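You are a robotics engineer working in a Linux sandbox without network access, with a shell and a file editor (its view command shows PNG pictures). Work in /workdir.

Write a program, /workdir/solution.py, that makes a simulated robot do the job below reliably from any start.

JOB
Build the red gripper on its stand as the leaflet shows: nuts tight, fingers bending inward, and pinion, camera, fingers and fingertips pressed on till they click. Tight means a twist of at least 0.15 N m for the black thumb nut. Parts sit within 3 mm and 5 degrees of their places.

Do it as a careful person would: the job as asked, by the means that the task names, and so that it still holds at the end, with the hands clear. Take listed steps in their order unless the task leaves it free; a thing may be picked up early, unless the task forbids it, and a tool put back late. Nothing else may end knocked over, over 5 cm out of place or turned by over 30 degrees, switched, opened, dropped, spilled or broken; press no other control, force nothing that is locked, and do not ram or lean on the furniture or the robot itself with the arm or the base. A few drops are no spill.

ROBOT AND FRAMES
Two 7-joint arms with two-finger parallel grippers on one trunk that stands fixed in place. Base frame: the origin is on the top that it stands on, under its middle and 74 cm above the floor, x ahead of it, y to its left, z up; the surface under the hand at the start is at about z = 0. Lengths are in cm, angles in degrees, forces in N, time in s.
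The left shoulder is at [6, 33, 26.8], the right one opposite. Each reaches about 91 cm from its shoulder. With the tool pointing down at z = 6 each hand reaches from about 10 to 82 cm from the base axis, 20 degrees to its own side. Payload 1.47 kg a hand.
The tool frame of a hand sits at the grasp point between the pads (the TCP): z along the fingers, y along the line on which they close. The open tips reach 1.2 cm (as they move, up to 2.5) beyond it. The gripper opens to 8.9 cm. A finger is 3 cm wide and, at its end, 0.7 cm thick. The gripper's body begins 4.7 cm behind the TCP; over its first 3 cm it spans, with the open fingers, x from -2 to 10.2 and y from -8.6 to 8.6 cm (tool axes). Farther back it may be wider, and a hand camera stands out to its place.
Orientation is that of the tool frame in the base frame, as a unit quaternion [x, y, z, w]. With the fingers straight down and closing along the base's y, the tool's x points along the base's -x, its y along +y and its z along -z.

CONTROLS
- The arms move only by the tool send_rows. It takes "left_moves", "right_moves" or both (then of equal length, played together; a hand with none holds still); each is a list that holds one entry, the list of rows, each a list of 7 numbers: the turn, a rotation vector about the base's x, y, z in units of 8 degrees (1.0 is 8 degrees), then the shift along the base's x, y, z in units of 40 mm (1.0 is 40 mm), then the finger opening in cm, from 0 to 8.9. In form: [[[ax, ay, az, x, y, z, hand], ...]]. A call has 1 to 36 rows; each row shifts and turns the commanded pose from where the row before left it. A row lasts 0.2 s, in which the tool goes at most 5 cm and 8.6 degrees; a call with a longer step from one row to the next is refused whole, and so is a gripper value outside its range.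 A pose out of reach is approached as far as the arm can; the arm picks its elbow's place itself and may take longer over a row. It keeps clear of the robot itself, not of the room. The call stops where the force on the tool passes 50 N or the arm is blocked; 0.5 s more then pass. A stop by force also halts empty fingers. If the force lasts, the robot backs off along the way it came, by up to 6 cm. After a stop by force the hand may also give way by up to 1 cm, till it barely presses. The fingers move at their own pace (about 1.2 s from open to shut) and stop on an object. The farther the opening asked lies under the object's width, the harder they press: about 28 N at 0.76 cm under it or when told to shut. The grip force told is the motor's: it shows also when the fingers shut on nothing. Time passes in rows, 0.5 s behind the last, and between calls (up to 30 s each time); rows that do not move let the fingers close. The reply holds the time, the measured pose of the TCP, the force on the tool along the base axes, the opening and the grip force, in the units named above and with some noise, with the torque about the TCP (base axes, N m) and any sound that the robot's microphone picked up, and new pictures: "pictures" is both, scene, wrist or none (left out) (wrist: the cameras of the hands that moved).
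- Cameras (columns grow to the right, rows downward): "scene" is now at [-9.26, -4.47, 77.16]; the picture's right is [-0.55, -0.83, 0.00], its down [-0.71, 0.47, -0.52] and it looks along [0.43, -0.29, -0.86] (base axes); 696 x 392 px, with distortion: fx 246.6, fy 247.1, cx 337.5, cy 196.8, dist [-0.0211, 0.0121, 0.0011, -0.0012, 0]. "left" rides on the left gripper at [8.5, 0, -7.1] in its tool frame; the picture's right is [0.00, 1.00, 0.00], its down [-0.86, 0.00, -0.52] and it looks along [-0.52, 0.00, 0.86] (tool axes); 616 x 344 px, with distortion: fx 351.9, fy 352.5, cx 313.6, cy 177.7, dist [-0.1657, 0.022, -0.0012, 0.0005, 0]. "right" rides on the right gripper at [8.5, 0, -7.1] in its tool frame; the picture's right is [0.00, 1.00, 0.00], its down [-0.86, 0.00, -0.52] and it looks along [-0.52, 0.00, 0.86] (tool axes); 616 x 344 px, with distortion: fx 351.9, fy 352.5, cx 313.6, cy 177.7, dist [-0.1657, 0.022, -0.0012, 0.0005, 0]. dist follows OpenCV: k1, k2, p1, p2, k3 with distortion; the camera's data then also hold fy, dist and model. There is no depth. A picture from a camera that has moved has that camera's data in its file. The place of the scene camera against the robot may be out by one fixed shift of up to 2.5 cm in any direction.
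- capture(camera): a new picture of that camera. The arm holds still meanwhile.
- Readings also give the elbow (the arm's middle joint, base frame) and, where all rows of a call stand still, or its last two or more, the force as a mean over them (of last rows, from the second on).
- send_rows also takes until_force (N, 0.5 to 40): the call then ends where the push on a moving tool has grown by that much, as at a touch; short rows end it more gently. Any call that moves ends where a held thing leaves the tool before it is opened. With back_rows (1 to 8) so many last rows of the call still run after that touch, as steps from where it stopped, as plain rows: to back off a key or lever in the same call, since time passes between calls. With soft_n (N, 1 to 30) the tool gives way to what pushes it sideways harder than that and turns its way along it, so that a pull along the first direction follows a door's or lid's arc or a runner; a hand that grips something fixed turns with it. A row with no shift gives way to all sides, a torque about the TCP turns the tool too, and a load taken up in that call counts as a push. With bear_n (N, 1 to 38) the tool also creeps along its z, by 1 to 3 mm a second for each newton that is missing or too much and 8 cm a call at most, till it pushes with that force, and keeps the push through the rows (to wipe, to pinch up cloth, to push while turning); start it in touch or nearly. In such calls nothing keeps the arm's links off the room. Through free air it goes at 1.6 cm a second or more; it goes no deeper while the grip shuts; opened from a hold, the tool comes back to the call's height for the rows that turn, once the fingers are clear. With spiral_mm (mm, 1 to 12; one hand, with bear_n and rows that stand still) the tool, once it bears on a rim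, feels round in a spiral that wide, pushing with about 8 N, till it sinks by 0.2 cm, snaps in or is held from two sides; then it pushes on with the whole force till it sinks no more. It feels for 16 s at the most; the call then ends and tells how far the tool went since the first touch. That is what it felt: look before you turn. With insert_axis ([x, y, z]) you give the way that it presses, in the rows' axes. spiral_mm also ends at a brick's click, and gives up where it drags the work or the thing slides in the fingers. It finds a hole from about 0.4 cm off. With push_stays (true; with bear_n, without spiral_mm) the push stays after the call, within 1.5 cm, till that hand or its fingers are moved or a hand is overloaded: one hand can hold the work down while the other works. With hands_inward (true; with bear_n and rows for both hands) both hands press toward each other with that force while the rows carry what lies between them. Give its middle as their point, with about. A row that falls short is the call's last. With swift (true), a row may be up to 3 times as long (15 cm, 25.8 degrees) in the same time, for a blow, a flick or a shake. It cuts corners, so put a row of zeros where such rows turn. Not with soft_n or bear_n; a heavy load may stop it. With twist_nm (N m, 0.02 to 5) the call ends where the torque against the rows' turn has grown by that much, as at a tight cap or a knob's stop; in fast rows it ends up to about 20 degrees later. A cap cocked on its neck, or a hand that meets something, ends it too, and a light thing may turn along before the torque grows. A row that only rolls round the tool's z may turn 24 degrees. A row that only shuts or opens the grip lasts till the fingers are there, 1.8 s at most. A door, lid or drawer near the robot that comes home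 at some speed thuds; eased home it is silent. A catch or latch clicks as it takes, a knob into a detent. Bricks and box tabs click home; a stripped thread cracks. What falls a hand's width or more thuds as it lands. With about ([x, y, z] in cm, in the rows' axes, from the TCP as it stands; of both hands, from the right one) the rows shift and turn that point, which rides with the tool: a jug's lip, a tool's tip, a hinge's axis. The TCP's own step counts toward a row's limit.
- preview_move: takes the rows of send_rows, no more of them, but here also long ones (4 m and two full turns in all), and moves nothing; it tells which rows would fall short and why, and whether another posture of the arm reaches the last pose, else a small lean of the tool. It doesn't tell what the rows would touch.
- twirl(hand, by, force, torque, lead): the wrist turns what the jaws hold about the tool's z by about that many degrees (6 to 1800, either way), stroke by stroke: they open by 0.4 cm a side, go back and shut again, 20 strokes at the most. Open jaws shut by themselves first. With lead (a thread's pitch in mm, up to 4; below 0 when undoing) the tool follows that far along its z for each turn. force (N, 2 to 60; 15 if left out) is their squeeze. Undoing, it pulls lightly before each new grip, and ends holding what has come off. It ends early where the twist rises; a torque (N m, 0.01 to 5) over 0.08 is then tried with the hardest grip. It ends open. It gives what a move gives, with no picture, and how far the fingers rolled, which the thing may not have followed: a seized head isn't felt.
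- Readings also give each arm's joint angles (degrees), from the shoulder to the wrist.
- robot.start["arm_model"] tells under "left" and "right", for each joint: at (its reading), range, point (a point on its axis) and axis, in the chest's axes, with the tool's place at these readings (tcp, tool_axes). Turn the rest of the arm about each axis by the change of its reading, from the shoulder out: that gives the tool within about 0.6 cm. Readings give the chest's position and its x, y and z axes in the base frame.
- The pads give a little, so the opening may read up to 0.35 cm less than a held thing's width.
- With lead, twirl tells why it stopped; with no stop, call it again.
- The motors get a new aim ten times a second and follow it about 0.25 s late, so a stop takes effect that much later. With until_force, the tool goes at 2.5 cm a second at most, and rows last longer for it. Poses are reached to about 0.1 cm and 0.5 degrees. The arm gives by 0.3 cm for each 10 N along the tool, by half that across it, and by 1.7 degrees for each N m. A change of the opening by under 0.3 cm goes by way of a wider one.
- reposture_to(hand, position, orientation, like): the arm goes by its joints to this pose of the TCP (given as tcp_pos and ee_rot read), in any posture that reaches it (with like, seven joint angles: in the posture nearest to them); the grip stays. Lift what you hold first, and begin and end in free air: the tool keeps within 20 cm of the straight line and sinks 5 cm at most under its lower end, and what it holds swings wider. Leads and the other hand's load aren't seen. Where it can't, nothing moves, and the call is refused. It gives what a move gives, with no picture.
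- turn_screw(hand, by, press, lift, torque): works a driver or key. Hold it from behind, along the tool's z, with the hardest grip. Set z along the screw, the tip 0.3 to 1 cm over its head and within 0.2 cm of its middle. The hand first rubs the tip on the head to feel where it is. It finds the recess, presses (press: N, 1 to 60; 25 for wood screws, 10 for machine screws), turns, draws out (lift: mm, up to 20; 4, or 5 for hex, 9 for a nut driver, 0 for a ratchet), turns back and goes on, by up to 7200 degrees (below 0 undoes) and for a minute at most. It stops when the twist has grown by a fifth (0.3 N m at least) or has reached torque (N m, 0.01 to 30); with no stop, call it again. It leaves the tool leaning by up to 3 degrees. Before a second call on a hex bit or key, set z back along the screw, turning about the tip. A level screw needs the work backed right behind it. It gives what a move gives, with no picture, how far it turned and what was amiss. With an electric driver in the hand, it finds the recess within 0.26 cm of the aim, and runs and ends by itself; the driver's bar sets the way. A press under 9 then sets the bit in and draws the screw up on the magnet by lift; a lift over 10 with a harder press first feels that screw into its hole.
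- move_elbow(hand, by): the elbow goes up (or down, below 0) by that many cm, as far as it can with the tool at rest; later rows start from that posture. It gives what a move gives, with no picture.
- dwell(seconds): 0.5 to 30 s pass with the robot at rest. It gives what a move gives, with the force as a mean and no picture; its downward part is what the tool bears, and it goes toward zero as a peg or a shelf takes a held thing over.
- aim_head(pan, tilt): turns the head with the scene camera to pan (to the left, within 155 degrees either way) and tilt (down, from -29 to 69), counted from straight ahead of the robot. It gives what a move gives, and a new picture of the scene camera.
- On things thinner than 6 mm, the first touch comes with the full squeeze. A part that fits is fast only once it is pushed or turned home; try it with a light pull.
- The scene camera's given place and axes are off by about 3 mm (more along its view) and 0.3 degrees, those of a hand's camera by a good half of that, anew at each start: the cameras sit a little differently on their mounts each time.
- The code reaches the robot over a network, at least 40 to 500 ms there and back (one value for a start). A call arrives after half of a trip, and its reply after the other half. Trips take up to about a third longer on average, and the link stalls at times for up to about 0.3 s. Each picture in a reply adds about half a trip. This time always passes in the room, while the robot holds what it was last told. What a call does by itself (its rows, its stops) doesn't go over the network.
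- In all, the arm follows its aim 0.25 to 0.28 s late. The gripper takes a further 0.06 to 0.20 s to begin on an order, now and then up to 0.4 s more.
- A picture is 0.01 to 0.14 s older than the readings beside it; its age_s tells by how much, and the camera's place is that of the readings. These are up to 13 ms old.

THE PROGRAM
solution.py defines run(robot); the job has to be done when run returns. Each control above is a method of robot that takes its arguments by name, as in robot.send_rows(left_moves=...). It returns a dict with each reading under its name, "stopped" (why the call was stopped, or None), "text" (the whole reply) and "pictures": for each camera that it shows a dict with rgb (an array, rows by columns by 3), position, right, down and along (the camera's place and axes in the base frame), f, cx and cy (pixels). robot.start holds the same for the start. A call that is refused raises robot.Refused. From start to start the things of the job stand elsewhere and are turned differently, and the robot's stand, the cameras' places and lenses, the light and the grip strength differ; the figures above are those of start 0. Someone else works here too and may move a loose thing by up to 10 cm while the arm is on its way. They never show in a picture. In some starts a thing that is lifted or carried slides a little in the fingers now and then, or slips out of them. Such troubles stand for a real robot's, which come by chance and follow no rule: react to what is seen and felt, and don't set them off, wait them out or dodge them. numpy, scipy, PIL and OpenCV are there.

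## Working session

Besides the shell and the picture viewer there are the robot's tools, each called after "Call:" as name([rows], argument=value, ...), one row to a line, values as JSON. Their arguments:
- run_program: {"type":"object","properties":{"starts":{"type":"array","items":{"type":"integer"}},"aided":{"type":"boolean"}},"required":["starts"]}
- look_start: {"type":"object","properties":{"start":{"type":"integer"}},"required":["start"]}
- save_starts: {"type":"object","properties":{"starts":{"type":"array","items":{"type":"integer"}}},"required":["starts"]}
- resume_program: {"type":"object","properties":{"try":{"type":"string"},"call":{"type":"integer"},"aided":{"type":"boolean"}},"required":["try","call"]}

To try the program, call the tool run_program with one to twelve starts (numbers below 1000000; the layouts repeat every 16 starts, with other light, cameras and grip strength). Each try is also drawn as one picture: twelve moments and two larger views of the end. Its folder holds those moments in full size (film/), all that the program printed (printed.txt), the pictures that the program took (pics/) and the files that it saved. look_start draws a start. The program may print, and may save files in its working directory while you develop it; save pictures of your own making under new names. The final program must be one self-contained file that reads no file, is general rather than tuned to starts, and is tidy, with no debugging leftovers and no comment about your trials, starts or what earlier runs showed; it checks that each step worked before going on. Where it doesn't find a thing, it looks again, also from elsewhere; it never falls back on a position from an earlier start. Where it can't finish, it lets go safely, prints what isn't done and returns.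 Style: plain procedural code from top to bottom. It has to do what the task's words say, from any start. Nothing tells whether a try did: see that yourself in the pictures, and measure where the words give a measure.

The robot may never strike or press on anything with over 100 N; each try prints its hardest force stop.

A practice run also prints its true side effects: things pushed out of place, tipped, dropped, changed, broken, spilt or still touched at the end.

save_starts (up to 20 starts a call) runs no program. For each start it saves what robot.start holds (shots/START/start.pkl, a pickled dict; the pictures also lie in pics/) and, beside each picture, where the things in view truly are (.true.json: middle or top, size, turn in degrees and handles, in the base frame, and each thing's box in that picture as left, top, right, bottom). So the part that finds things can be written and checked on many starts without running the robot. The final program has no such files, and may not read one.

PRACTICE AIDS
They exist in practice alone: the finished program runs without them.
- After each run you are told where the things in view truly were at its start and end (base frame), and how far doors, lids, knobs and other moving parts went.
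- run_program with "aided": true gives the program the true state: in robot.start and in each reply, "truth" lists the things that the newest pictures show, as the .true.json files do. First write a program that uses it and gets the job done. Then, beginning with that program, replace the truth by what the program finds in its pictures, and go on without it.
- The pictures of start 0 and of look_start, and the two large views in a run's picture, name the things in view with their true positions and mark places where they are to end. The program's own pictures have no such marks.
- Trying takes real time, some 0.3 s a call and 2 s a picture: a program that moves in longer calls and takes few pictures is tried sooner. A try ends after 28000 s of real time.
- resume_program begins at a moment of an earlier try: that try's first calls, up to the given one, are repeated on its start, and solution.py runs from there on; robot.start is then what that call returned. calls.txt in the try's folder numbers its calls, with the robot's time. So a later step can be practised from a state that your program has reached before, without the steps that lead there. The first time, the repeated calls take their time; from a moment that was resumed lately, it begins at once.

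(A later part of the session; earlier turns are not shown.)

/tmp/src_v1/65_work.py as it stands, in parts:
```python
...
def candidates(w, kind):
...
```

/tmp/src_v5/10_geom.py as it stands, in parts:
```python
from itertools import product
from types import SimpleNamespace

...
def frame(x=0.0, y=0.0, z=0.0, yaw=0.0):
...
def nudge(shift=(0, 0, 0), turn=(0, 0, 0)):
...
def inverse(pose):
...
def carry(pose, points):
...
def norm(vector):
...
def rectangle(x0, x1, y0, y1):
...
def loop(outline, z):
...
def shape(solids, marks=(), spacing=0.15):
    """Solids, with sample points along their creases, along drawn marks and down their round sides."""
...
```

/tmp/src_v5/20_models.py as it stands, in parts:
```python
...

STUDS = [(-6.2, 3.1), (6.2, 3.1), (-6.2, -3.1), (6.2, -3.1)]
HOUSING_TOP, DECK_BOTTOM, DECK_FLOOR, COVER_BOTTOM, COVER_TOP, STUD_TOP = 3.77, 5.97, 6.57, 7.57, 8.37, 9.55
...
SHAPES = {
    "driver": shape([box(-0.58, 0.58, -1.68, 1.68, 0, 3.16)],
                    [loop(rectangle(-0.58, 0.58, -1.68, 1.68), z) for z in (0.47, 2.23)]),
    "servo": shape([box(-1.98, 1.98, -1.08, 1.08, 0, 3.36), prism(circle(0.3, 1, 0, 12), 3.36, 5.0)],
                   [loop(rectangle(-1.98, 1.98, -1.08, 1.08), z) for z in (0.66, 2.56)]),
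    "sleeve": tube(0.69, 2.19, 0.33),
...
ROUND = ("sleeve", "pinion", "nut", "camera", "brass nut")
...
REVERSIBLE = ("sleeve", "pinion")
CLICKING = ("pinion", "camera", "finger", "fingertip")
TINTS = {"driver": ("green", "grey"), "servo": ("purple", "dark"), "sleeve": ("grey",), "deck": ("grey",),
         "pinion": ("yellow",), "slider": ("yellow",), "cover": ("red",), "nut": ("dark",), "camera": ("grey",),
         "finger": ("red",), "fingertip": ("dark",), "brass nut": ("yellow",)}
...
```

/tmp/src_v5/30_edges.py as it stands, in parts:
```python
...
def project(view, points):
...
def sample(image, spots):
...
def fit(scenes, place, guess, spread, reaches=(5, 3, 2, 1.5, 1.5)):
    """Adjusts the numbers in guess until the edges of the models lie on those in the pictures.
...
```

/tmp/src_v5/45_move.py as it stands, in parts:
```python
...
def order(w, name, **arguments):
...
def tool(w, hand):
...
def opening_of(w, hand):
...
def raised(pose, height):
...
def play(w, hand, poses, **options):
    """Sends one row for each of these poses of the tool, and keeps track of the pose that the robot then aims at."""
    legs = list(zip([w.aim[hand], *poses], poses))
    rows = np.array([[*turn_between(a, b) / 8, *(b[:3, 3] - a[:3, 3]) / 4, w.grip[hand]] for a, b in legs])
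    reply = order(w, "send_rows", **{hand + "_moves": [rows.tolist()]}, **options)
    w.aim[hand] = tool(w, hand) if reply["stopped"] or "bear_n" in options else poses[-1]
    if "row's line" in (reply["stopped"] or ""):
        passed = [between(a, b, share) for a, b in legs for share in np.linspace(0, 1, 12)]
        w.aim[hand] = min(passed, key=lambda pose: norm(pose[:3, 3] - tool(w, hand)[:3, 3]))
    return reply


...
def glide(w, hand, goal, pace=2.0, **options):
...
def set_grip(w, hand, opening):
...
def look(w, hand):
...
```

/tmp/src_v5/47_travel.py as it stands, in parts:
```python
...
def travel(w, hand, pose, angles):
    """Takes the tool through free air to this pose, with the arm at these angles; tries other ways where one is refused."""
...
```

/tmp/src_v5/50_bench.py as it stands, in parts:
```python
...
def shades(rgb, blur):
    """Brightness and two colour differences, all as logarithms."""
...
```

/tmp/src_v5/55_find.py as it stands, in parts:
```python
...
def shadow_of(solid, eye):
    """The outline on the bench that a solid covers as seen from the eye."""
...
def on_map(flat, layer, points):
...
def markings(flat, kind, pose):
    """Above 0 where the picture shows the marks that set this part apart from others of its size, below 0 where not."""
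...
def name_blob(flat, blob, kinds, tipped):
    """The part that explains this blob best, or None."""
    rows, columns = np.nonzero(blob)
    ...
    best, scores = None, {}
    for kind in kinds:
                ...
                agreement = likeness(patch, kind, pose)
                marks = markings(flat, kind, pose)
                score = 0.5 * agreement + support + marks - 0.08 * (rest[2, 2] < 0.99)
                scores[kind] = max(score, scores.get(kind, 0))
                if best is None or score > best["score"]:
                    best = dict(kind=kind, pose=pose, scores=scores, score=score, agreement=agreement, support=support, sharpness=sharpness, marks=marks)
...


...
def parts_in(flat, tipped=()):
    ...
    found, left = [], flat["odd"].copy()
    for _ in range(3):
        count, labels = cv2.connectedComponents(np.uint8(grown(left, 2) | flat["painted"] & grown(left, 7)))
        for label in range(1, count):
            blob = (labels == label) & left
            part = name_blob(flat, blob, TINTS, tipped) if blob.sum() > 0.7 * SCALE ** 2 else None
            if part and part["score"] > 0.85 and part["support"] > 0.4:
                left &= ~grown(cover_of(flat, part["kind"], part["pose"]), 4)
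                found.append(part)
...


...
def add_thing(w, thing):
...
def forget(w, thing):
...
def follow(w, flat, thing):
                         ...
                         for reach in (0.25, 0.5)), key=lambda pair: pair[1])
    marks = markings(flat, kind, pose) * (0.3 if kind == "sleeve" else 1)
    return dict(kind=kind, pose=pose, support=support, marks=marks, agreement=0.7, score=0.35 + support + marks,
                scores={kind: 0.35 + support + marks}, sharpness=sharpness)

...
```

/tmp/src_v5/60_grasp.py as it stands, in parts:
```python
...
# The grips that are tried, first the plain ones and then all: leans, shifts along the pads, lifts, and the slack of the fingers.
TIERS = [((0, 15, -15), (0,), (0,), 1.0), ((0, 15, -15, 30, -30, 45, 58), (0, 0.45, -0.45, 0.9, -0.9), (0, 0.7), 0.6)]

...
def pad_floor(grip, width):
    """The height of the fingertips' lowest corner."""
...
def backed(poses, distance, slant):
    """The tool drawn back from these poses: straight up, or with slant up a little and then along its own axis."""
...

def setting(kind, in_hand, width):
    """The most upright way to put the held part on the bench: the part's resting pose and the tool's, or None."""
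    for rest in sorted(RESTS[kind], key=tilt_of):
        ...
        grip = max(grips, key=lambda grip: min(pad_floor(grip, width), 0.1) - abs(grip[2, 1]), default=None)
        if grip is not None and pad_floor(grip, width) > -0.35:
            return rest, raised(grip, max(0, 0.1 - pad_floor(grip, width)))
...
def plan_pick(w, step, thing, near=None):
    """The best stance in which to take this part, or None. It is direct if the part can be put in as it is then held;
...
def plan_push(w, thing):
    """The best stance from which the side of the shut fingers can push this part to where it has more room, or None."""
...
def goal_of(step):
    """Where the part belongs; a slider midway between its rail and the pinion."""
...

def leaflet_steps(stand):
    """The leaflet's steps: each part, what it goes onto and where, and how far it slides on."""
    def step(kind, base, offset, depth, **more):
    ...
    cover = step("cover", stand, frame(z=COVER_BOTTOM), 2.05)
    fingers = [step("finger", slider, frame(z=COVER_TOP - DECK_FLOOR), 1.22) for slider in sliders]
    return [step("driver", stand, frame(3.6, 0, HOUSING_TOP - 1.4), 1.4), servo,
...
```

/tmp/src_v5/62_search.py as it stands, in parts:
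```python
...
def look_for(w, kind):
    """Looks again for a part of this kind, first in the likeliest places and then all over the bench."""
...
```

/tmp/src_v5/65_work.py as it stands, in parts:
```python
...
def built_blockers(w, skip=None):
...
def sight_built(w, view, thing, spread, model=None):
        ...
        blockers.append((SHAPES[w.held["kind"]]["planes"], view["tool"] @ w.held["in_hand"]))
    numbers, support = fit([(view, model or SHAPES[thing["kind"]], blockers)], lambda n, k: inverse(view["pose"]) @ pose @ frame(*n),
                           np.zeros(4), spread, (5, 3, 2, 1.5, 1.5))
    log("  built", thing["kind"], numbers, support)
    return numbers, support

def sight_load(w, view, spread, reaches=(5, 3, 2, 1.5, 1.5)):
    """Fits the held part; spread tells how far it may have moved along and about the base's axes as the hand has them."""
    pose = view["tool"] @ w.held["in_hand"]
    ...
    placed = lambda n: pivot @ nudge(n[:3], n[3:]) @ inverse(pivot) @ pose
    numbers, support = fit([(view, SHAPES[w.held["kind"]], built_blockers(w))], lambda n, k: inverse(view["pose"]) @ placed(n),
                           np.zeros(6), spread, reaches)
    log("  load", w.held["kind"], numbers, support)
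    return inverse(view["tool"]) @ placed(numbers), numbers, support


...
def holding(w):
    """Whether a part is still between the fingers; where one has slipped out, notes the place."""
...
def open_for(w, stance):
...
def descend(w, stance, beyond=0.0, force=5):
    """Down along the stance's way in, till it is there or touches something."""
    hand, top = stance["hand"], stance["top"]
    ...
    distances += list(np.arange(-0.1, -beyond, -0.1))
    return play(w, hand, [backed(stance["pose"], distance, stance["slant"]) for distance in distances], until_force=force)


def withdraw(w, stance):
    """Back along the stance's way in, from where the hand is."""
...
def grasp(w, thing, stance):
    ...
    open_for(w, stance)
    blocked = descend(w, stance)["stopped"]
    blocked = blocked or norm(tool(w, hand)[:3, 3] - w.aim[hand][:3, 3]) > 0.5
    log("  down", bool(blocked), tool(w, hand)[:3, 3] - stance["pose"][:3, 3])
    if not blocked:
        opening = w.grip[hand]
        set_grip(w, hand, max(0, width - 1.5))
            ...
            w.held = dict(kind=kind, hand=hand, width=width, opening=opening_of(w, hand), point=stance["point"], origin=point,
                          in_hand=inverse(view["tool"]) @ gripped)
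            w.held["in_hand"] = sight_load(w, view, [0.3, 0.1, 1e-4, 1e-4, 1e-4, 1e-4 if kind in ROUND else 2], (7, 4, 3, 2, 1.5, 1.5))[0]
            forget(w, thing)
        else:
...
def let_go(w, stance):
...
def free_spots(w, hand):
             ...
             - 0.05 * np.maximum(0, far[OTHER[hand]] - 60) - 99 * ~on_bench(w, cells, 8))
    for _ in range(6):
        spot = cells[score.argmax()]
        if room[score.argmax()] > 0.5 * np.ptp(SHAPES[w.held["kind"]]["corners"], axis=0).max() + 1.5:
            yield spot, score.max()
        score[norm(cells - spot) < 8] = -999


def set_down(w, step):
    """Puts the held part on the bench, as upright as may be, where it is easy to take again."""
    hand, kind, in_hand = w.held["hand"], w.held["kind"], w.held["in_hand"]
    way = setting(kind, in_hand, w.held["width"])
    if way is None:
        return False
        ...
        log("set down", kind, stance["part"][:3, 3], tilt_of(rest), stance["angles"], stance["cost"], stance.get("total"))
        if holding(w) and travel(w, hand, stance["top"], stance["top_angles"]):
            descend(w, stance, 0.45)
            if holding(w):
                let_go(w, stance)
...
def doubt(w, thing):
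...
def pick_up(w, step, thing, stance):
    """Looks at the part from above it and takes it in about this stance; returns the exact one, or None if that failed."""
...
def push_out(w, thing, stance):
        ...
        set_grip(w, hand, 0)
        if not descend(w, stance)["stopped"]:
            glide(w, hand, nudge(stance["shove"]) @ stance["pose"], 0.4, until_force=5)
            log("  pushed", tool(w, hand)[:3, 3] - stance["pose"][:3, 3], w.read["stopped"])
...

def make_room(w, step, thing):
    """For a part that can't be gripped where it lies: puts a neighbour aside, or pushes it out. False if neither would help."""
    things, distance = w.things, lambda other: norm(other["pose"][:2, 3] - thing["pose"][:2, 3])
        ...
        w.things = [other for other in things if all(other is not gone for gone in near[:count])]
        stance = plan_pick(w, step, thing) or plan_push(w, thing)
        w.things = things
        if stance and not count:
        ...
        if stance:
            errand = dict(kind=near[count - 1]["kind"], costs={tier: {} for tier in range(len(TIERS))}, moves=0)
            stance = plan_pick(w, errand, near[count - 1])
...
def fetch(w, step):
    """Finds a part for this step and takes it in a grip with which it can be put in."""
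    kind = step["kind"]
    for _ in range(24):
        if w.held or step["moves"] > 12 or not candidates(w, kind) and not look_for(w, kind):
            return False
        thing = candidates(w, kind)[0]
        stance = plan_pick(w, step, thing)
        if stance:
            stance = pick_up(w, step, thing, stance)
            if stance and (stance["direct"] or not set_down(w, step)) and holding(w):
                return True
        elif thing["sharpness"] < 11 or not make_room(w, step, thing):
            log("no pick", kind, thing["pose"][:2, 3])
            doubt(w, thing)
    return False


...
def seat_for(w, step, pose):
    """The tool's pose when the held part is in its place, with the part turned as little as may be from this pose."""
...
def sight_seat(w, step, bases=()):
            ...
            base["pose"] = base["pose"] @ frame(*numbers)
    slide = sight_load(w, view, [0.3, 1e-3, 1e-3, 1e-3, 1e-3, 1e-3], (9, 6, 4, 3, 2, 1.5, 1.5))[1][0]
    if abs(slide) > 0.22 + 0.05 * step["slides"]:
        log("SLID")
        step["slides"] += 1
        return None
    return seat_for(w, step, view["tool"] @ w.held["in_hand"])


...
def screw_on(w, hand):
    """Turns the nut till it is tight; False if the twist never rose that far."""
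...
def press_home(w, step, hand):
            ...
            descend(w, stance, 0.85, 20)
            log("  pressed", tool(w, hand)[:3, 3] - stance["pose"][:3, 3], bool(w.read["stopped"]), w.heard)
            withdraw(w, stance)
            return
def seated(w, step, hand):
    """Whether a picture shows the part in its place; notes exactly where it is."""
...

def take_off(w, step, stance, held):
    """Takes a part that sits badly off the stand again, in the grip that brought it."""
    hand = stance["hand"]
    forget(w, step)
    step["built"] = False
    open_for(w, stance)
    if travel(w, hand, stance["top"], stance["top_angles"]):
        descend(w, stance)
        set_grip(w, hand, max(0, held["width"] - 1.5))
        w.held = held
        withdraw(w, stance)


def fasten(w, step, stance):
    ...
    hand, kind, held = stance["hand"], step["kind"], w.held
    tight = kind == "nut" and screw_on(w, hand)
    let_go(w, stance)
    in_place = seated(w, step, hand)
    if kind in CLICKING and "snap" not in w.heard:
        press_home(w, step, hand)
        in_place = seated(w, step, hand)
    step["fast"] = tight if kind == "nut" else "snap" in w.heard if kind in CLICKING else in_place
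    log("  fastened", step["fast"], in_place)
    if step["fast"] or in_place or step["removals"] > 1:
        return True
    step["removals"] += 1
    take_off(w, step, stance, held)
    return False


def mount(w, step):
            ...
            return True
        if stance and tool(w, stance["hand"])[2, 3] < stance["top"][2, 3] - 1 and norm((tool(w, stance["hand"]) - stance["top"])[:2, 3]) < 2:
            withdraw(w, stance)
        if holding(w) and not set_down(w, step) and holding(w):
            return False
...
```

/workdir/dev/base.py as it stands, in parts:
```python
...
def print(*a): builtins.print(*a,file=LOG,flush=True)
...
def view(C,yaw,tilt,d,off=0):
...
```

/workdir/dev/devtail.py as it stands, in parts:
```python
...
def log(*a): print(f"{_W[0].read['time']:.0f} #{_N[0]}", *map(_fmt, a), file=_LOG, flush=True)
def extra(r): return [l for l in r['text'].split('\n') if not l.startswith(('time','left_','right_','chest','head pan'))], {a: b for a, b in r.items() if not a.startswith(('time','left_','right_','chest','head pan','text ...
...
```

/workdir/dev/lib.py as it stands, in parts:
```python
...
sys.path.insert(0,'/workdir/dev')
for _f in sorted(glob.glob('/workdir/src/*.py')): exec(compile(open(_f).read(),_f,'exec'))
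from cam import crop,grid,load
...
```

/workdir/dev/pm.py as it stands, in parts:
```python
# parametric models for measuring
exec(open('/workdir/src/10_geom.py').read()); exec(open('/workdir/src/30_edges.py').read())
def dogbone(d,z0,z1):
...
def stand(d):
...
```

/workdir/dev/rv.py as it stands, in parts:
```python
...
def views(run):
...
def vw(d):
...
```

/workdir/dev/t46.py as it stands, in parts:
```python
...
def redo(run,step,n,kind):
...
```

View /workdir/v/b.png

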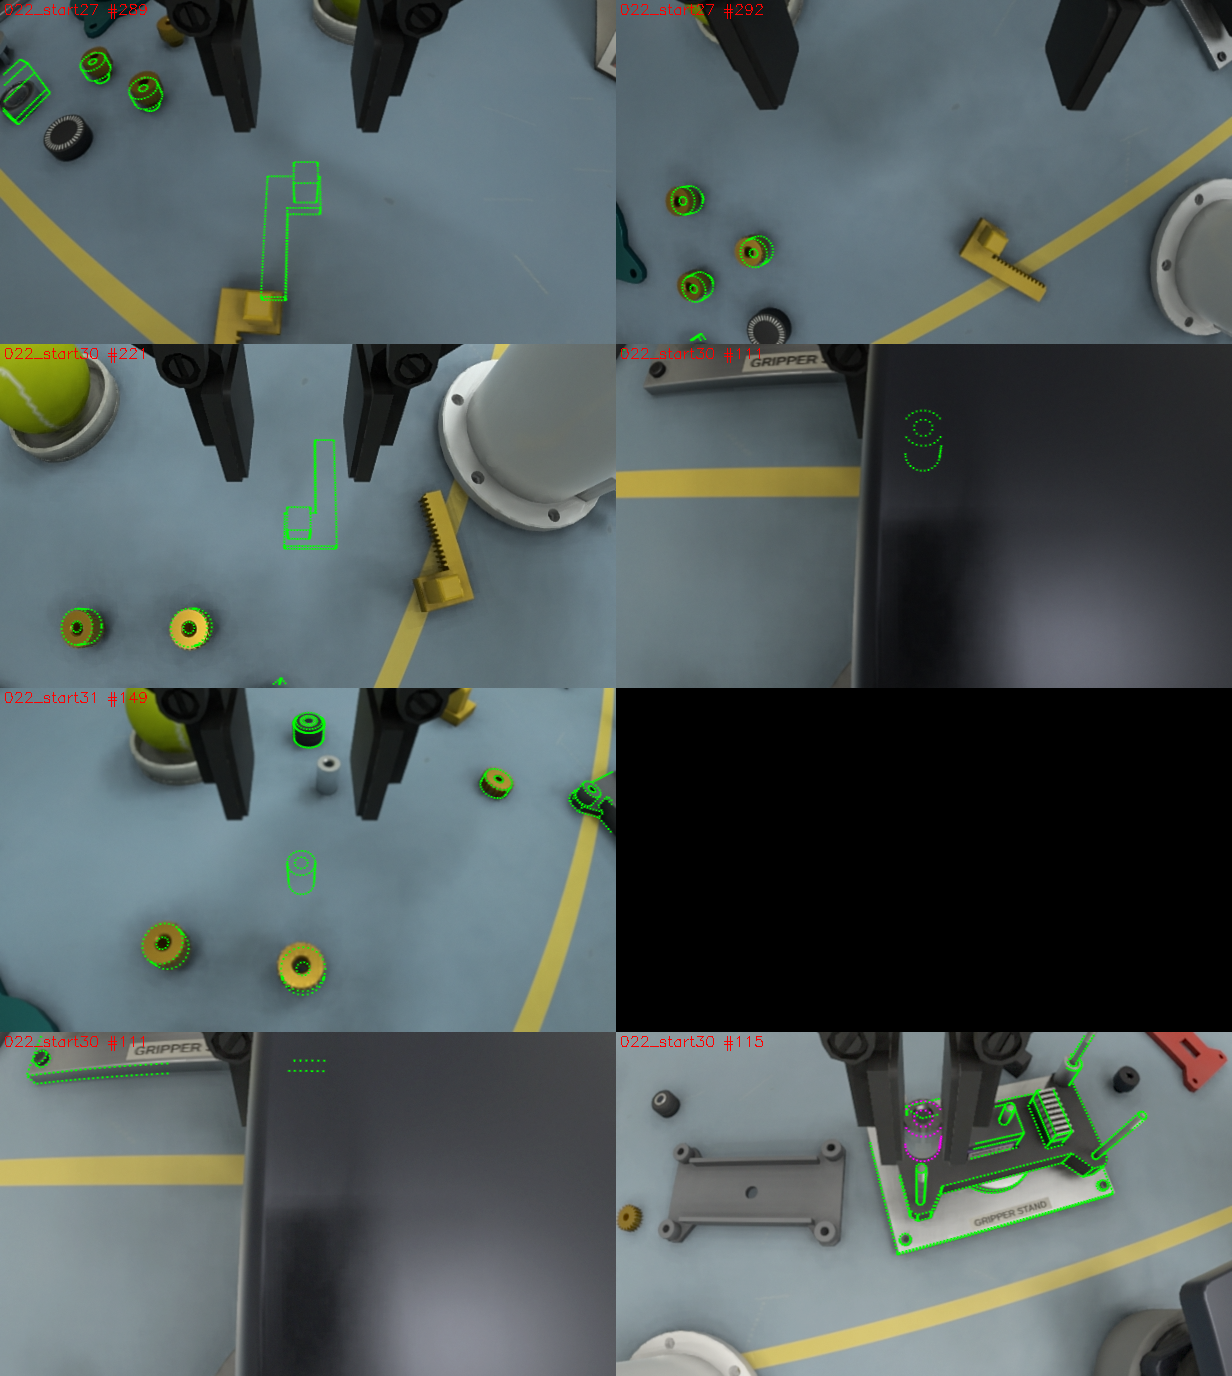

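```bash
cd /workdir && cat > dev/t47.py <<'EOF'
exec(open('/workdir/dev/t46.py').read())
ims=[]
for n in (74,93):
    w,v,flat=redo('022_start22',1,n,'servo')
    t=[t for t in w.things if t['kind']=='servo' and not t.get('built')][0]
    P=carry(t['pose'],loop(rectangle(-1.5,0,-.7,.7),3.36)); eye=v['pose'][:3,3]
    print(shadow_of(P,eye),flat['low'],flat['low']+np.array(flat['seen'].shape[::-1])/8, on_map(flat,flat['tints']['dark'],shadow_of(P,eye)),on_map(flat,flat['tints']['grey'],shadow_of(P,eye)),on_map(flat,flat['seen'],shadow_of(P,eye)), sample(shades(v['rgb'],.8),project(v,P)), w.bench_shade[v['hand']])
    ims.append(np.uint8(np.dstack([flat['seen']*100,flat['odd']*255,flat['tints']['dark']*255])))
cv2.imwrite('/workdir/v/a.png',np.hstack([cv2.resize(i,(500,500)) for i in ims]))
EOF
python3 dev/t47.py
```

```text
74 [ 15.597 -25.389] [ 15.427 -25.353] 0.646663038769754 -0.3 0.6966630387697539
[('fingertip', np.float64(1.04)), ('pinion', np.float64(1.19))]
[[ 10.609 -26.336]
 [ 12.494 -26.326]
 [ 12.484 -24.566]
 [ 10.599 -24.577]] [ -0.293 -53.165] [23.832  2.835] [False  True  True  True] [ True  True  True  True] [ True  True  True  True] [[4.45  0.026 0.02 ]
 [4.314 0.029 0.021]
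 [4.343 0.021 0.019]
 [4.471 0.029 0.019]] [4.784 0.24  0.054]
93 [ 15.471 -25.382] [ 15.592 -25.357] 0.7292449875775696 -0.3 0.7792449875775695
[('fingertip', np.float64(1.11)), ('pinion', np.float64(1.24))]
[[  8.502 -26.481]
 [ 10.518 -26.441]
 [ 10.48  -24.56 ]
 [  8.465 -24.6  ]] [  1.927 -53.038] [23.052  2.962] [False False False False] [ True  True  True  True] [False  True  True  True] [[ 4.545  0.005  0.019]
 [ 4.479 -0.     0.014]
 [ 4.55   0.005  0.008]
 [ 4.573  0.006  0.016]] [4.859 0.214 0.05 ]
```

```bash
cd /workdir && python3 - <<'EOF'
import re,glob,numpy as np,collections
D=collections.defaultdict(list)
for f in sorted(glob.glob('runs/022_*/log.txt')):
    for l in open(f):
        m=re.search(r'=== STEP \d+ (\w+)',l)
        if m: kind=m.group(1); last=None; first=None
        m=re.search(r'(sink \d+|spiral) \[([^\]]*)\]',l)
        if m:
            last=(m.group(1),np.array(m.group(2).split(),float))
            if first is None: first=last
        if 'fastened' in l: D[kind].append((last[0],last[1][2],first[1]))
for k,v in D.items():
    z=np.array([x[1] for x in v]); print(k,len(v),np.percentile(z,[0,15,50,85,100]).round(2),collections.Counter(x[0] for x in v))
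    f=np.array([x[2] for x in v]); print('      first stop',np.sort(f[:,2]).round(2)[::max(1,len(v)//24)])
EOF
```

```text
driver 12 [-0.05 -0.03 -0.    0.02  0.04] Counter({'sink 4': 10, 'spiral': 2})
      first stop [-0.04 -0.02 -0.01 -0.01 -0.   -0.   -0.    0.01  0.03  0.04  0.87  1.14]
servo 12 [-0.03 -0.01  0.02  0.05  0.08] Counter({'sink 4': 11, 'spiral': 1})
      first stop [-0.03 -0.02  0.01  0.02  0.02  0.02  0.02  0.02  0.05  0.06  0.08  1.2 ]
sleeve 48 [-0.35 -0.11  0.    0.04  0.06] Counter({'spiral': 26, 'sink 4': 22})
      first stop [-0.16 -0.    0.01  0.01  0.02  0.03  0.04  0.04  0.05  0.05  0.05  1.49
  2.16  3.89  4.46  5.64  5.66  5.68  5.7   5.72  5.72  5.73  5.74  5.76]
deck 12 [-0.26 -0.11  0.02  0.05  0.06] Counter({'sink 4': 8, 'spiral': 4})
      first stop [0.01 0.02 0.02 0.02 0.03 0.04 0.05 0.06 0.82 1.03 2.3  3.64]
pinion 12 [-0.09  0.04  0.06  0.09  0.11] Counter({'sink 4': 11, 'spiral': 1})
      first stop [0.04 0.04 0.05 0.05 0.06 0.07 0.07 0.07 0.08 0.1  0.11 0.81]
slider 24 [-0.01  0.01  0.04  0.05  0.12] Counter({'sink 2': 21, 'spiral': 3})
      first stop [-0.01  0.    0.    0.01  0.02  0.02  0.02  0.03  0.03  0.04  0.04  0.04
  0.04  0.05  0.05  0.1   0.96  0.96  0.97  0.98  0.98  0.99  1.    1.05]
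cover 12 [-0.17 -0.08  0.01  0.03  0.05] Counter({'sink 4': 8, 'spiral': 4})
      first stop [-0.    0.01  0.01  0.02  0.03  0.03  0.04  0.05  0.68  0.68  0.79  1.98]
nut 48 [-0.09  0.42  0.5   0.54  0.56] Counter({'sink 4': 32, 'spiral': 16})
      first stop [0.45 0.47 0.5  0.5  0.5  0.5  0.51 0.51 0.52 0.52 0.53 0.53 0.54 0.54
 0.55 0.56 0.88 1.04 1.08 1.09 1.09 1.12 1.12 1.15]
camera 12 [-0.    0.01  0.03  0.06  0.07] Counter({'sink 4': 6, 'spiral': 5, 'sink 12': 1})
      first stop [0.01 0.03 0.04 0.06 0.07 0.07 0.11 0.36 0.36 0.41 0.42 0.59]
finger 24 [0.14 0.15 0.16 0.19 0.21] Counter({'sink 4': 21, 'spiral': 3})
      first stop [0.14 0.14 0.15 0.15 0.15 0.15 0.15 0.16 0.16 0.16 0.16 0.17 0.18 0.18
 0.18 0.18 0.19 0.2  0.2  0.21 0.21 1.29 1.3  1.31]
fingertip 22 [0.08 0.11 0.14 0.16 0.19] Counter({'sink 12': 19, 'spiral': 3})
      first stop [0.63 0.65 0.65 0.65 0.65 0.65 0.67 0.67 0.69 0.69 0.69 0.69 0.71 0.71
 0.71 0.72 0.72 0.72 0.76 0.76 1.3  1.54]
```

```bash
cd /workdir && python3 - <<'EOF'
import re
def sub(path, old, new, count=1):
    s=open(path).read()
    assert s.count(old)>=1, (path, old)
    assert count!=1 or s.count(old)==1, (path, old, s.count(old))
    open(path,'w').write(s.replace(old,new))

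sub('src/10_geom.py','from itertools import product\n','import re\nfrom itertools import product\n')
sub('src/20_models.py','CLICKING = ("pinion", "camera", "finger", "fingertip")\n','CLICKING = ("pinion", "camera", "finger", "fingertip")\nSLIDING = ("slider", "finger", "fingertip")\n')
sub('src/55_find.py','''    marks = markings(flat, kind, pose) * (0.3 if kind == "sleeve" else 1)
''','''    marks = markings(flat, kind, pose)
    if kind in ("sleeve", "servo") or thing["sharpness"] > 11:
        marks = max(marks, 0.3 * marks)
''')
sub('src/60_grasp.py','(0, 15, -15, 30, -30, 45, 58)','(0, 15, -15, 30, -30, -36, 45, 58)')
sub('src/60_grasp.py','''def setting(kind, in_hand, width):
    """The most upright way to put the held part on the bench: the part's resting pose and the tool's, or None."""''',
'''def setting(kind, in_hand, width, overhang=0.35):
    """The most upright way to put the held part on the bench: the part's resting pose and the tool's, or None.

    The fingertips may reach below the part by overhang."""''')
sub('src/60_grasp.py','pad_floor(grip, width) > -0.35','pad_floor(grip, width) > -overhang')
sub('src/60_grasp.py','''frame(z=COVER_TOP - DECK_FLOOR), 1.22)''','''frame(z=COVER_TOP + 0.14 - DECK_FLOOR), 1.14)''')
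sub('src/60_grasp.py','''def leaflet_steps(stand):''','''def place_of(step):
    """Where the leaflet has the part, counted from the stand alone."""
    return place_of(step["base"]) @ step["offset"] if "base" in step else step["pose"]


def leaflet_steps(stand):''')

W='src/65_work.py'
sub(W,'''    numbers, support = fit([(view, model or SHAPES[thing["kind"]], blockers)], lambda n, k: inverse(view["pose"]) @ pose @ frame(*n),
                           np.zeros(4), spread, (5, 3, 2, 1.5, 1.5))
''','''    scene, place = (view, model or SHAPES[thing["kind"]], blockers), lambda n, k: inverse(view["pose"]) @ pose @ frame(*n)
    guesses = [np.array([along, 0, 0, 0.0]) for along in ((0, -0.2, 0.2, -0.4, 0.4) if thing["kind"] in SLIDING else (0,))]
    numbers, support = max((fit([scene], place, guess, spread) for guess in guesses), key=lambda pair: pair[1] - 0.2 * abs(pair[0][0]))
''')
sub(W,'''def sight_load(w, view, spread, reaches=(5, 3, 2, 1.5, 1.5)):
    """Fits the held part; spread tells how far it may have moved along and about the base's axes as the hand has them."""''',
'''def sight_load(w, view, spread, guess=np.zeros(6)):
    """Fits the held part; spread tells how far it may have moved along and about the base's axes as the hand has them."""''')
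sub(W,'''    numbers, support = fit([(view, SHAPES[w.held["kind"]], built_blockers(w))], lambda n, k: inverse(view["pose"]) @ placed(n),
                           np.zeros(6), spread, reaches)
    log("  load", w.held["kind"], numbers, support)
    return inverse(view["tool"]) @ placed(numbers), numbers, support
''','''    numbers, support = fit([(view, SHAPES[w.held["kind"]], [])], lambda n, k: inverse(view["pose"]) @ placed(n),
                           guess, spread, (9, 6, 4, 3, 2, 1.5, 1.5))
    return inverse(view["tool"]) @ placed(numbers), numbers, support


def fix_load(w, view):
    """Notes exactly where the part is between the fingers, if this view shows it."""
    in_hand, numbers, support = sight_load(w, view, [0.3, 0.1, 1e-4, 1e-4, 1e-4, 1e-4 if w.held["kind"] in ROUND else 2])
    log("  load", w.held["kind"], numbers, support)
    if support > 0.28:
        w.held.update(in_hand=in_hand, fixed=True)


def load_moved(w, view, step):
    """Whether the held part has slid or turned in the fingers; if so, notes how it lies in them now."""
    if not w.held["fixed"]:
        fix_load(w, view)
    numbers, support = sight_load(w, view, [0.3, 1e-3, 1e-3, 1e-3, 1e-3, 1e-3])[1:]
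    log("  load", w.held["kind"], numbers, support)
    slid = abs(numbers[0]) > 0.22 + 0.05 * step["slides"]
    if not slid and support > 0.32:
        return False
    pitches = np.arange(-48, 49, 4 if w.held["width"] > 4.5 else 12)
    fits = [sight_load(w, view, [0.3, 1e-3, 0.15, 1e-3, 5, 1e-3], np.array([along, 0, up, 0, pitch, 0]))
            for along, up, pitch in product((0, -0.5, 0.5), (0, -0.5), pitches)]
    in_hand, numbers, best = max(fits, key=lambda found: found[2] - 0.001 * abs(found[1][4]) - 0.05 * norm(found[1][:3]))
    log("SLID", slid, numbers, best)
    if not slid and best < max(0.35, support + 0.15 + 0.05 * step["slides"]):
        return False
    w.held["in_hand"] = in_hand
    step["slides"] += 1
    return True
''')
sub(W,'''                          in_hand=inverse(view["tool"]) @ gripped)
            w.held["in_hand"] = sight_load(w, view, [0.3, 0.1, 1e-4, 1e-4, 1e-4, 1e-4 if kind in ROUND else 2], (7, 4, 3, 2, 1.5, 1.5))[0]
''','''                          in_hand=inverse(view["tool"]) @ gripped, fixed=False)
            fix_load(w, view)
''')
sub(W,'''    way = setting(kind, in_hand, w.held["width"])
    if way is None:''','''    way = setting(kind, in_hand, w.held["width"]) or setting(kind, in_hand, w.held["width"], 1.5)
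    if way is None:''')
sub(W,'''        if holding(w) and travel(w, hand, stance["top"], stance["top_angles"]):
            descend(w, stance, 0.45)
''','''        if holding(w) and travel(w, hand, stance["top"], stance["top_angles"]) and holding(w):
            if load_moved(w, look(w, hand), step):
                return set_down(w, step)
            descend(w, stance, 0.45)
''')
sub(W,'''def make_room(w, step, thing):
    """For a part that can't be gripped where it lies: puts a neighbour aside, or pushes it out. False if neither would help."""''',
'''def make_room(w, step, thing):
    """For a part that can't be gripped where it lies: pushes it out, or puts a neighbour aside. False if neither would help."""''')
sub(W,'''        stance = plan_pick(w, step, thing) or plan_push(w, thing)
''','''        stance = count and plan_pick(w, step, thing) or plan_push(w, thing)
''')
sub(W,'''costs={tier: {} for tier in range(len(TIERS))}, moves=0)''','''costs={tier: {} for tier in range(len(TIERS))}, moves=0, slides=0)''')
sub(W,'''    kind = step["kind"]
    for _ in range(24):
        if w.held or step["moves"] > 12 or not candidates(w, kind) and not look_for(w, kind):
            return False
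        thing = candidates(w, kind)[0]
        stance = plan_pick(w, step, thing)
        if stance:
            stance = pick_up(w, step, thing, stance)
            if stance and (stance["direct"] or not set_down(w, step)) and holding(w):
                return True
        elif thing["sharpness"] < 11 or not make_room(w, step, thing):
            log("no pick", kind, thing["pose"][:2, 3])
            doubt(w, thing)
    return False
''','''    kind, tried = step["kind"], np.zeros((0, 2))
    for _ in range(30):
        if w.held or step["moves"] > 12 or not candidates(w, kind) and not look_for(w, kind):
            return False
        thing = candidates(w, kind)[0]
        stance, tried = plan_pick(w, step, thing), np.vstack([tried, thing["pose"][:2, 3]])
        stubborn = (norm(tried - tried[-1]) < 1.5).sum() % 4 == 0
        if (stubborn or not stance) and thing["sharpness"] > 11 and make_room(w, step, thing):
            continue
        if not stance:
            log("no pick", kind, thing["pose"][:2, 3])
            doubt(w, thing)
            continue
        stance = pick_up(w, step, thing, stance)
        if stance and (stance["direct"] or not set_down(w, step)) and holding(w):
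            return True
    return False
''')
sub(W,'''    slide = sight_load(w, view, [0.3, 1e-3, 1e-3, 1e-3, 1e-3, 1e-3], (9, 6, 4, 3, 2, 1.5, 1.5))[1][0]
    if abs(slide) > 0.22 + 0.05 * step["slides"]:
        log("SLID")
        step["slides"] += 1
        return None
    return seat_for(w, step, view["tool"] @ w.held["in_hand"])
''','''    return None if load_moved(w, view, step) else seat_for(w, step, view["tool"] @ w.held["in_hand"])
''')
sub(W,'''    for _ in range(6):
        reply = order(w, "twirl", hand=hand, by=1800, force=15, torque=0.22, lead=0.8)
        log("  twirl", tool(w, hand)[:3, 3], extra(reply))
        w.aim[hand], w.grip[hand] = tool(w, hand), opening_of(w, hand)
        if reply["stopped"]:
            return "torque" in reply["stopped"]
    return False
''','''    for _ in range(8):
        reply = order(w, "twirl", hand=hand, by=1800, force=15, torque=NUT_TORQUE, lead=0.8)
        log("  twirl", tool(w, hand)[:3, 3], extra(reply))
        w.aim[hand], w.grip[hand], reason = tool(w, hand), opening_of(w, hand), reply["stopped"] or ""
        if "torque asked" in reason or any(float(twist) > 0.85 * NUT_TORQUE for twist in re.findall(r"([\\d.]+) N m", reason)):
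            return True
    return False


def astray(w, step, pose):
    """The shift along the rails by which a part at this pose lies off its place."""
    rails = w.stand["pose"][:3, 0]
    return rails * (rails @ (pose - place_of(step))[:3, 3])


def slide_home(w, step):
    """Slides the held part, with the slider that it is fixed to, along the rails to its place."""
    hand = w.held["hand"]
    off = lambda: astray(w, step, tool(w, hand) @ w.held["in_hand"])
    for _ in range(4):
        log("  astray", off(), w.read[hand + "_wrist_force"])
        if norm(off()) < 0.08:
            break
        glide(w, hand, nudge(-off()) @ w.aim[hand], 0.1, until_force=10)
    shift, base = off() - astray(w, step, goal_of(step)), step["base"]
    while base["kind"] in SLIDING:
        base["pose"] = nudge(shift) @ base["pose"]
        base = add_thing(w, base)["base"]
''')
sub('src/20_models.py','''STUDS = [''','''NUT_TORQUE = 0.22
STUDS = [''')
sub(W,'''def take_off(w, step, stance, held):
    """Takes a part that sits badly off the stand again, in the grip that brought it."""
    hand = stance["hand"]
    forget(w, step)
    step["built"] = False
    open_for(w, stance)
    if travel(w, hand, stance["top"], stance["top_angles"]):
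        descend(w, stance)
        set_grip(w, hand, max(0, held["width"] - 1.5))
        w.held = held
        withdraw(w, stance)
''','''def take_again(w, step, stance, held):
    """Takes hold of a part on the stand again, in the grip that brought it; False if the hand can't get there."""
    hand = stance["hand"]
    shift = nudge((step["pose"] - stance["pose"] @ held["in_hand"])[:3, 3] * [1, 1, 0])
    stance.update(pose=shift @ stance["pose"], top=shift @ stance["top"])
    open_for(w, stance)
    if not travel(w, hand, stance["top"], stance["top_angles"]):
        return False
    descend(w, stance)
    if abs((tool(w, hand) - stance["pose"])[2, 3]) > 0.6:
        withdraw(w, stance)
        return False
    set_grip(w, hand, max(0, held["width"] - 1.5))
    lies = inverse(tool(w, hand)) @ step["pose"]
    w.held = dict(held, in_hand=nudge((lies - held["in_hand"])[:3, 3] * [1, 0, 1]) @ held["in_hand"])
    return True
''')
sub(W,'''    tight = kind == "nut" and screw_on(w, hand)
    let_go(w, stance)
''','''    tight = kind == "nut" and screw_on(w, hand)
    if kind in SLIDING[1:] and "snap" in w.heard:
        slide_home(w, step)
    let_go(w, stance)
''')
sub(W,'''    step["fast"] = tight if kind == "nut" else''','''    for _ in range(3):
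        if kind in SLIDING and in_place and norm(astray(w, step, step["pose"])) > 0.17 and take_again(w, step, stance, held):
            log("  again")
            slide_home(w, step)
            let_go(w, stance)
            in_place = seated(w, step, hand)
    step["fast"] = tight if kind == "nut" else''')
sub(W,'''    if step["fast"] or in_place or step["removals"] > 1:
        return True
    step["removals"] += 1
    take_off(w, step, stance, held)
    return False
''','''    if step["fast"] or in_place or step["removals"] > 1 or not take_again(w, step, stance, held):
        return True
    step.update(built=False, removals=step["removals"] + 1)
    forget(w, step)
    return False
''')
sub(W,'''        if stance and tool(w, stance["hand"])[2, 3] < stance["top"][2, 3] - 1 and norm((tool(w, stance["hand"]) - stance["top"])[:2, 3]) < 2:
            withdraw(w, stance)
''','''        if stance and norm((tool(w, stance["hand"]) - stance["top"])[:2, 3]) < 2:
            withdraw(w, dict(stance, top=raised(stance["top"], 2)))
''')
EOF
grep -n "built_blockers" src/*.py | head -20
```

```text
src/55_find.py:100:    pose, support = fit_standing([view], STAND, w.stand["pose"], built_blockers(w, w.stand), (0.2, 0.2, 0.2), (4, 2, 1.5))
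src/65_work.py:5:def built_blockers(w, skip=None):
src/65_work.py:31:    numbers, support = fit([(view, STAND, built_blockers(w, w.stand)) for view in views], place, np.zeros(9),
src/65_work.py:42:    blockers, pose = built_blockers(w, w.stand), w.stand["pose"]
src/65_work.py:57:    blockers, pose = built_blockers(w, thing), thing["pose"]
```

```bash
cd /workdir && cat > dev/ed.py <<'EOF'
def sub(path, old, new, count=1):
    path='/workdir/src/'+path; s=open(path).read()
    assert s.count(old)>=1, (path, old)
    assert count!=1 or s.count(old)==1, (path, old, s.count(old))
    open(path,'w').write(s.replace(old,new))
W='65_work.py'
EOF
python3 - <<'EOF'
exec(open('/workdir/dev/ed.py').read())
sub(W,'''SHAPES[w.held["kind"]], [])], lambda''','''SHAPES[w.held["kind"]], built_blockers(w))], lambda''')
sub(W,'''        if kind in SLIDING and in_place and norm''','''        if kind == "fingertip" and in_place and norm''')
sub('45_move.py','''    w.aim[hand] = tool(w, hand) if reply["stopped"] or "bear_n" in options else poses[-1]
''','''    w.aim[hand] = tool(w, hand) if reply["stopped"] or "out of reach" in reply["text"] or "bear_n" in options else poses[-1]
''')
sub(W,'''    """Down along the stance's way in, till it is there or touches something."""''','''    """Down along the stance's way in, till it is there or touches something; returns how far short it has stopped."""''')
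sub(W,'''    return play(w, hand, [backed(stance["pose"], distance, stance["slant"]) for distance in distances], until_force=force)
''','''    play(w, hand, [backed(stance["pose"], distance, stance["slant"]) for distance in distances], until_force=force)
    log("  down", bool(w.read["stopped"]), tool(w, hand)[:3, 3] - stance["pose"][:3, 3])
    return norm((tool(w, hand) - stance["pose"])[:3, 3])
''')
sub(W,'''    blocked = descend(w, stance)["stopped"]
    blocked = blocked or norm(tool(w, hand)[:3, 3] - w.aim[hand][:3, 3]) > 0.5
    log("  down", bool(blocked), tool(w, hand)[:3, 3] - stance["pose"][:3, 3])
    if not blocked:
''','''    if descend(w, stance) < 0.45:
''')
sub(W,'''            descend(w, stance, 0.45)
            if holding(w):
                let_go(w, stance)
                step["moves"] += 1
                add_thing(w, dict(kind=kind, pose=stance["part"], score=1.3, scores={kind: 1.3}, merit=0.9, sharpness=0))
                return True
''','''            if descend(w, stance, 0.45) < 1.2 and holding(w):
                let_go(w, stance)
                step["moves"] += 1
                add_thing(w, dict(kind=kind, pose=stance["part"], score=1.3, scores={kind: 1.3}, merit=0.9, sharpness=0))
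                return True
            withdraw(w, stance)
''')
sub(W,'''        if not descend(w, stance)["stopped"]:
''','''        if descend(w, stance) < 0.45:
''')
sub(W,'''    descend(w, stance)
    if abs((tool(w, hand) - stance["pose"])[2, 3]) > 0.6:
''','''    if descend(w, stance) > 0.6:
''')
sub(W,'''and thing["sharpness"] > 11 and make_room''','''and thing["sharpness"] > 11 and thing["score"] > 0.95 and make_room''')
sub(W,'''            log("  pressed", tool(w, hand)[:3, 3] - stance["pose"][:3, 3], bool(w.read["stopped"]), w.heard)
''','''            log("  pressed", w.heard)
''')
EOF
grep -h "down True" runs/022_*/log.txt | cut -c1-80 | sort | uniq | tail -5; grep -h "down False" runs/022_*/log.txt | python3 -c "
import sys,re,numpy as np
v=np.array([re.search(r'\[([^\]]*)\]',l).group(1).split() for l in sys.stdin],float); print(len(v),np.percentile(np.linalg.norm(v,axis=1),[50,90,99,100]))"
cat > dev/t48.py <<'EOF'
exec(open('/workdir/dev/rv.py').read())
log=lambda *a: print(*a)
for run,n in (('022_start31',253),('022_start31',255),('022_start16',344),('022_start16',153)):
    d=views(run)[n]; v=vw(d); w=types.SimpleNamespace(held=dict(d['held'],fixed=True),things=[dict(kind=k,pose=p,built=b) for k,p,b in d['things']])
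    t0=time.time(); print(load_moved(w,v,dict(slides=0 if n in(253,255) else -2)),time.time()-t0)
EOF
python3 dev/t48.py
```

```text
1561 #531   down True [-0.064 -0.438  1.199]
1571 #535   down True [ 0.062 -0.613  2.002]
1581 #539   down True [-0.03  -0.396  1.119]
470 #222   down True [0.325 0.126 1.14 ]
959 #351   down True [ 0.028 -0.     0.029]
269 [0.0683374  0.12688753 0.19317596 0.31499365]
  load cover [-0.107  0.    -0.     0.     0.    -0.   ] 0.09125972891865243
SLID False [ 0.043  0.     0.101 -0.    24.501  0.   ] 0.44211249322614327
True 3.4767770767211914
  load cover [ 0.032  0.    -0.    -0.     0.     0.   ] 0.19121805261743652
SLID False [ 0.009  0.     0.043 -0.     7.755 -0.   ] 0.6643220714832785
True 3.472740650177002
  load nut [ 0.173 -0.     0.     0.     0.     0.   ] 0.4254376319308627
SLID True [ 0.042  0.     0.169 -0.     1.801  0.   ] 0.6306678524837522
True 0.7119543552398682
  load sleeve [ 0.167 -0.     0.    -0.     0.    -0.   ] 0.4750562992158484
SLID True [ 0.052  0.     0.119  0.     0.553 -0.   ] 0.6172174797292398
True 0.463794469833374
```

```bash
cd /workdir && ls && wc -l src/*.py && cat dev/build.py && python3 dev/build.py dev && wc -l solution.py
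```

```text
dev
pics
runs
shots
solution.py
src
start0
v
   138 src/10_geom.py
    72 src/20_models.py
   125 src/30_edges.py
   168 src/40_kin.py
    93 src/45_move.py
   142 src/47_travel.py
    96 src/50_bench.py
   400 src/55_find.py
   218 src/60_grasp.py
    69 src/62_search.py
   530 src/65_work.py
    77 src/90_run.py
  2128 total
# build.py dev [stop_at] [checkpoint file] | final
import sys,glob,re,base64
src=''.join(open(f).read().strip('\n')+'\n\n\n' for f in sorted(glob.glob('/workdir/src/*.py'))).rstrip('\n')+'\n'
if sys.argv[1]=='final':
    src=''.join(l for l in src.splitlines(True) if not re.match(r'\s*(log|checkpoint)\(',l))
else:
    src+=open('/workdir/dev/devtail.py').read()+f"STOP_AT={sys.argv[2] if len(sys.argv)>2 else 99}\nRESUME={base64.b64encode(open(sys.argv[3],'rb').read()) if len(sys.argv)>3 else None}\n"
compile(src,'solution.py','exec'); open('/workdir/solution.py','w').write(src)
2187 solution.py
```

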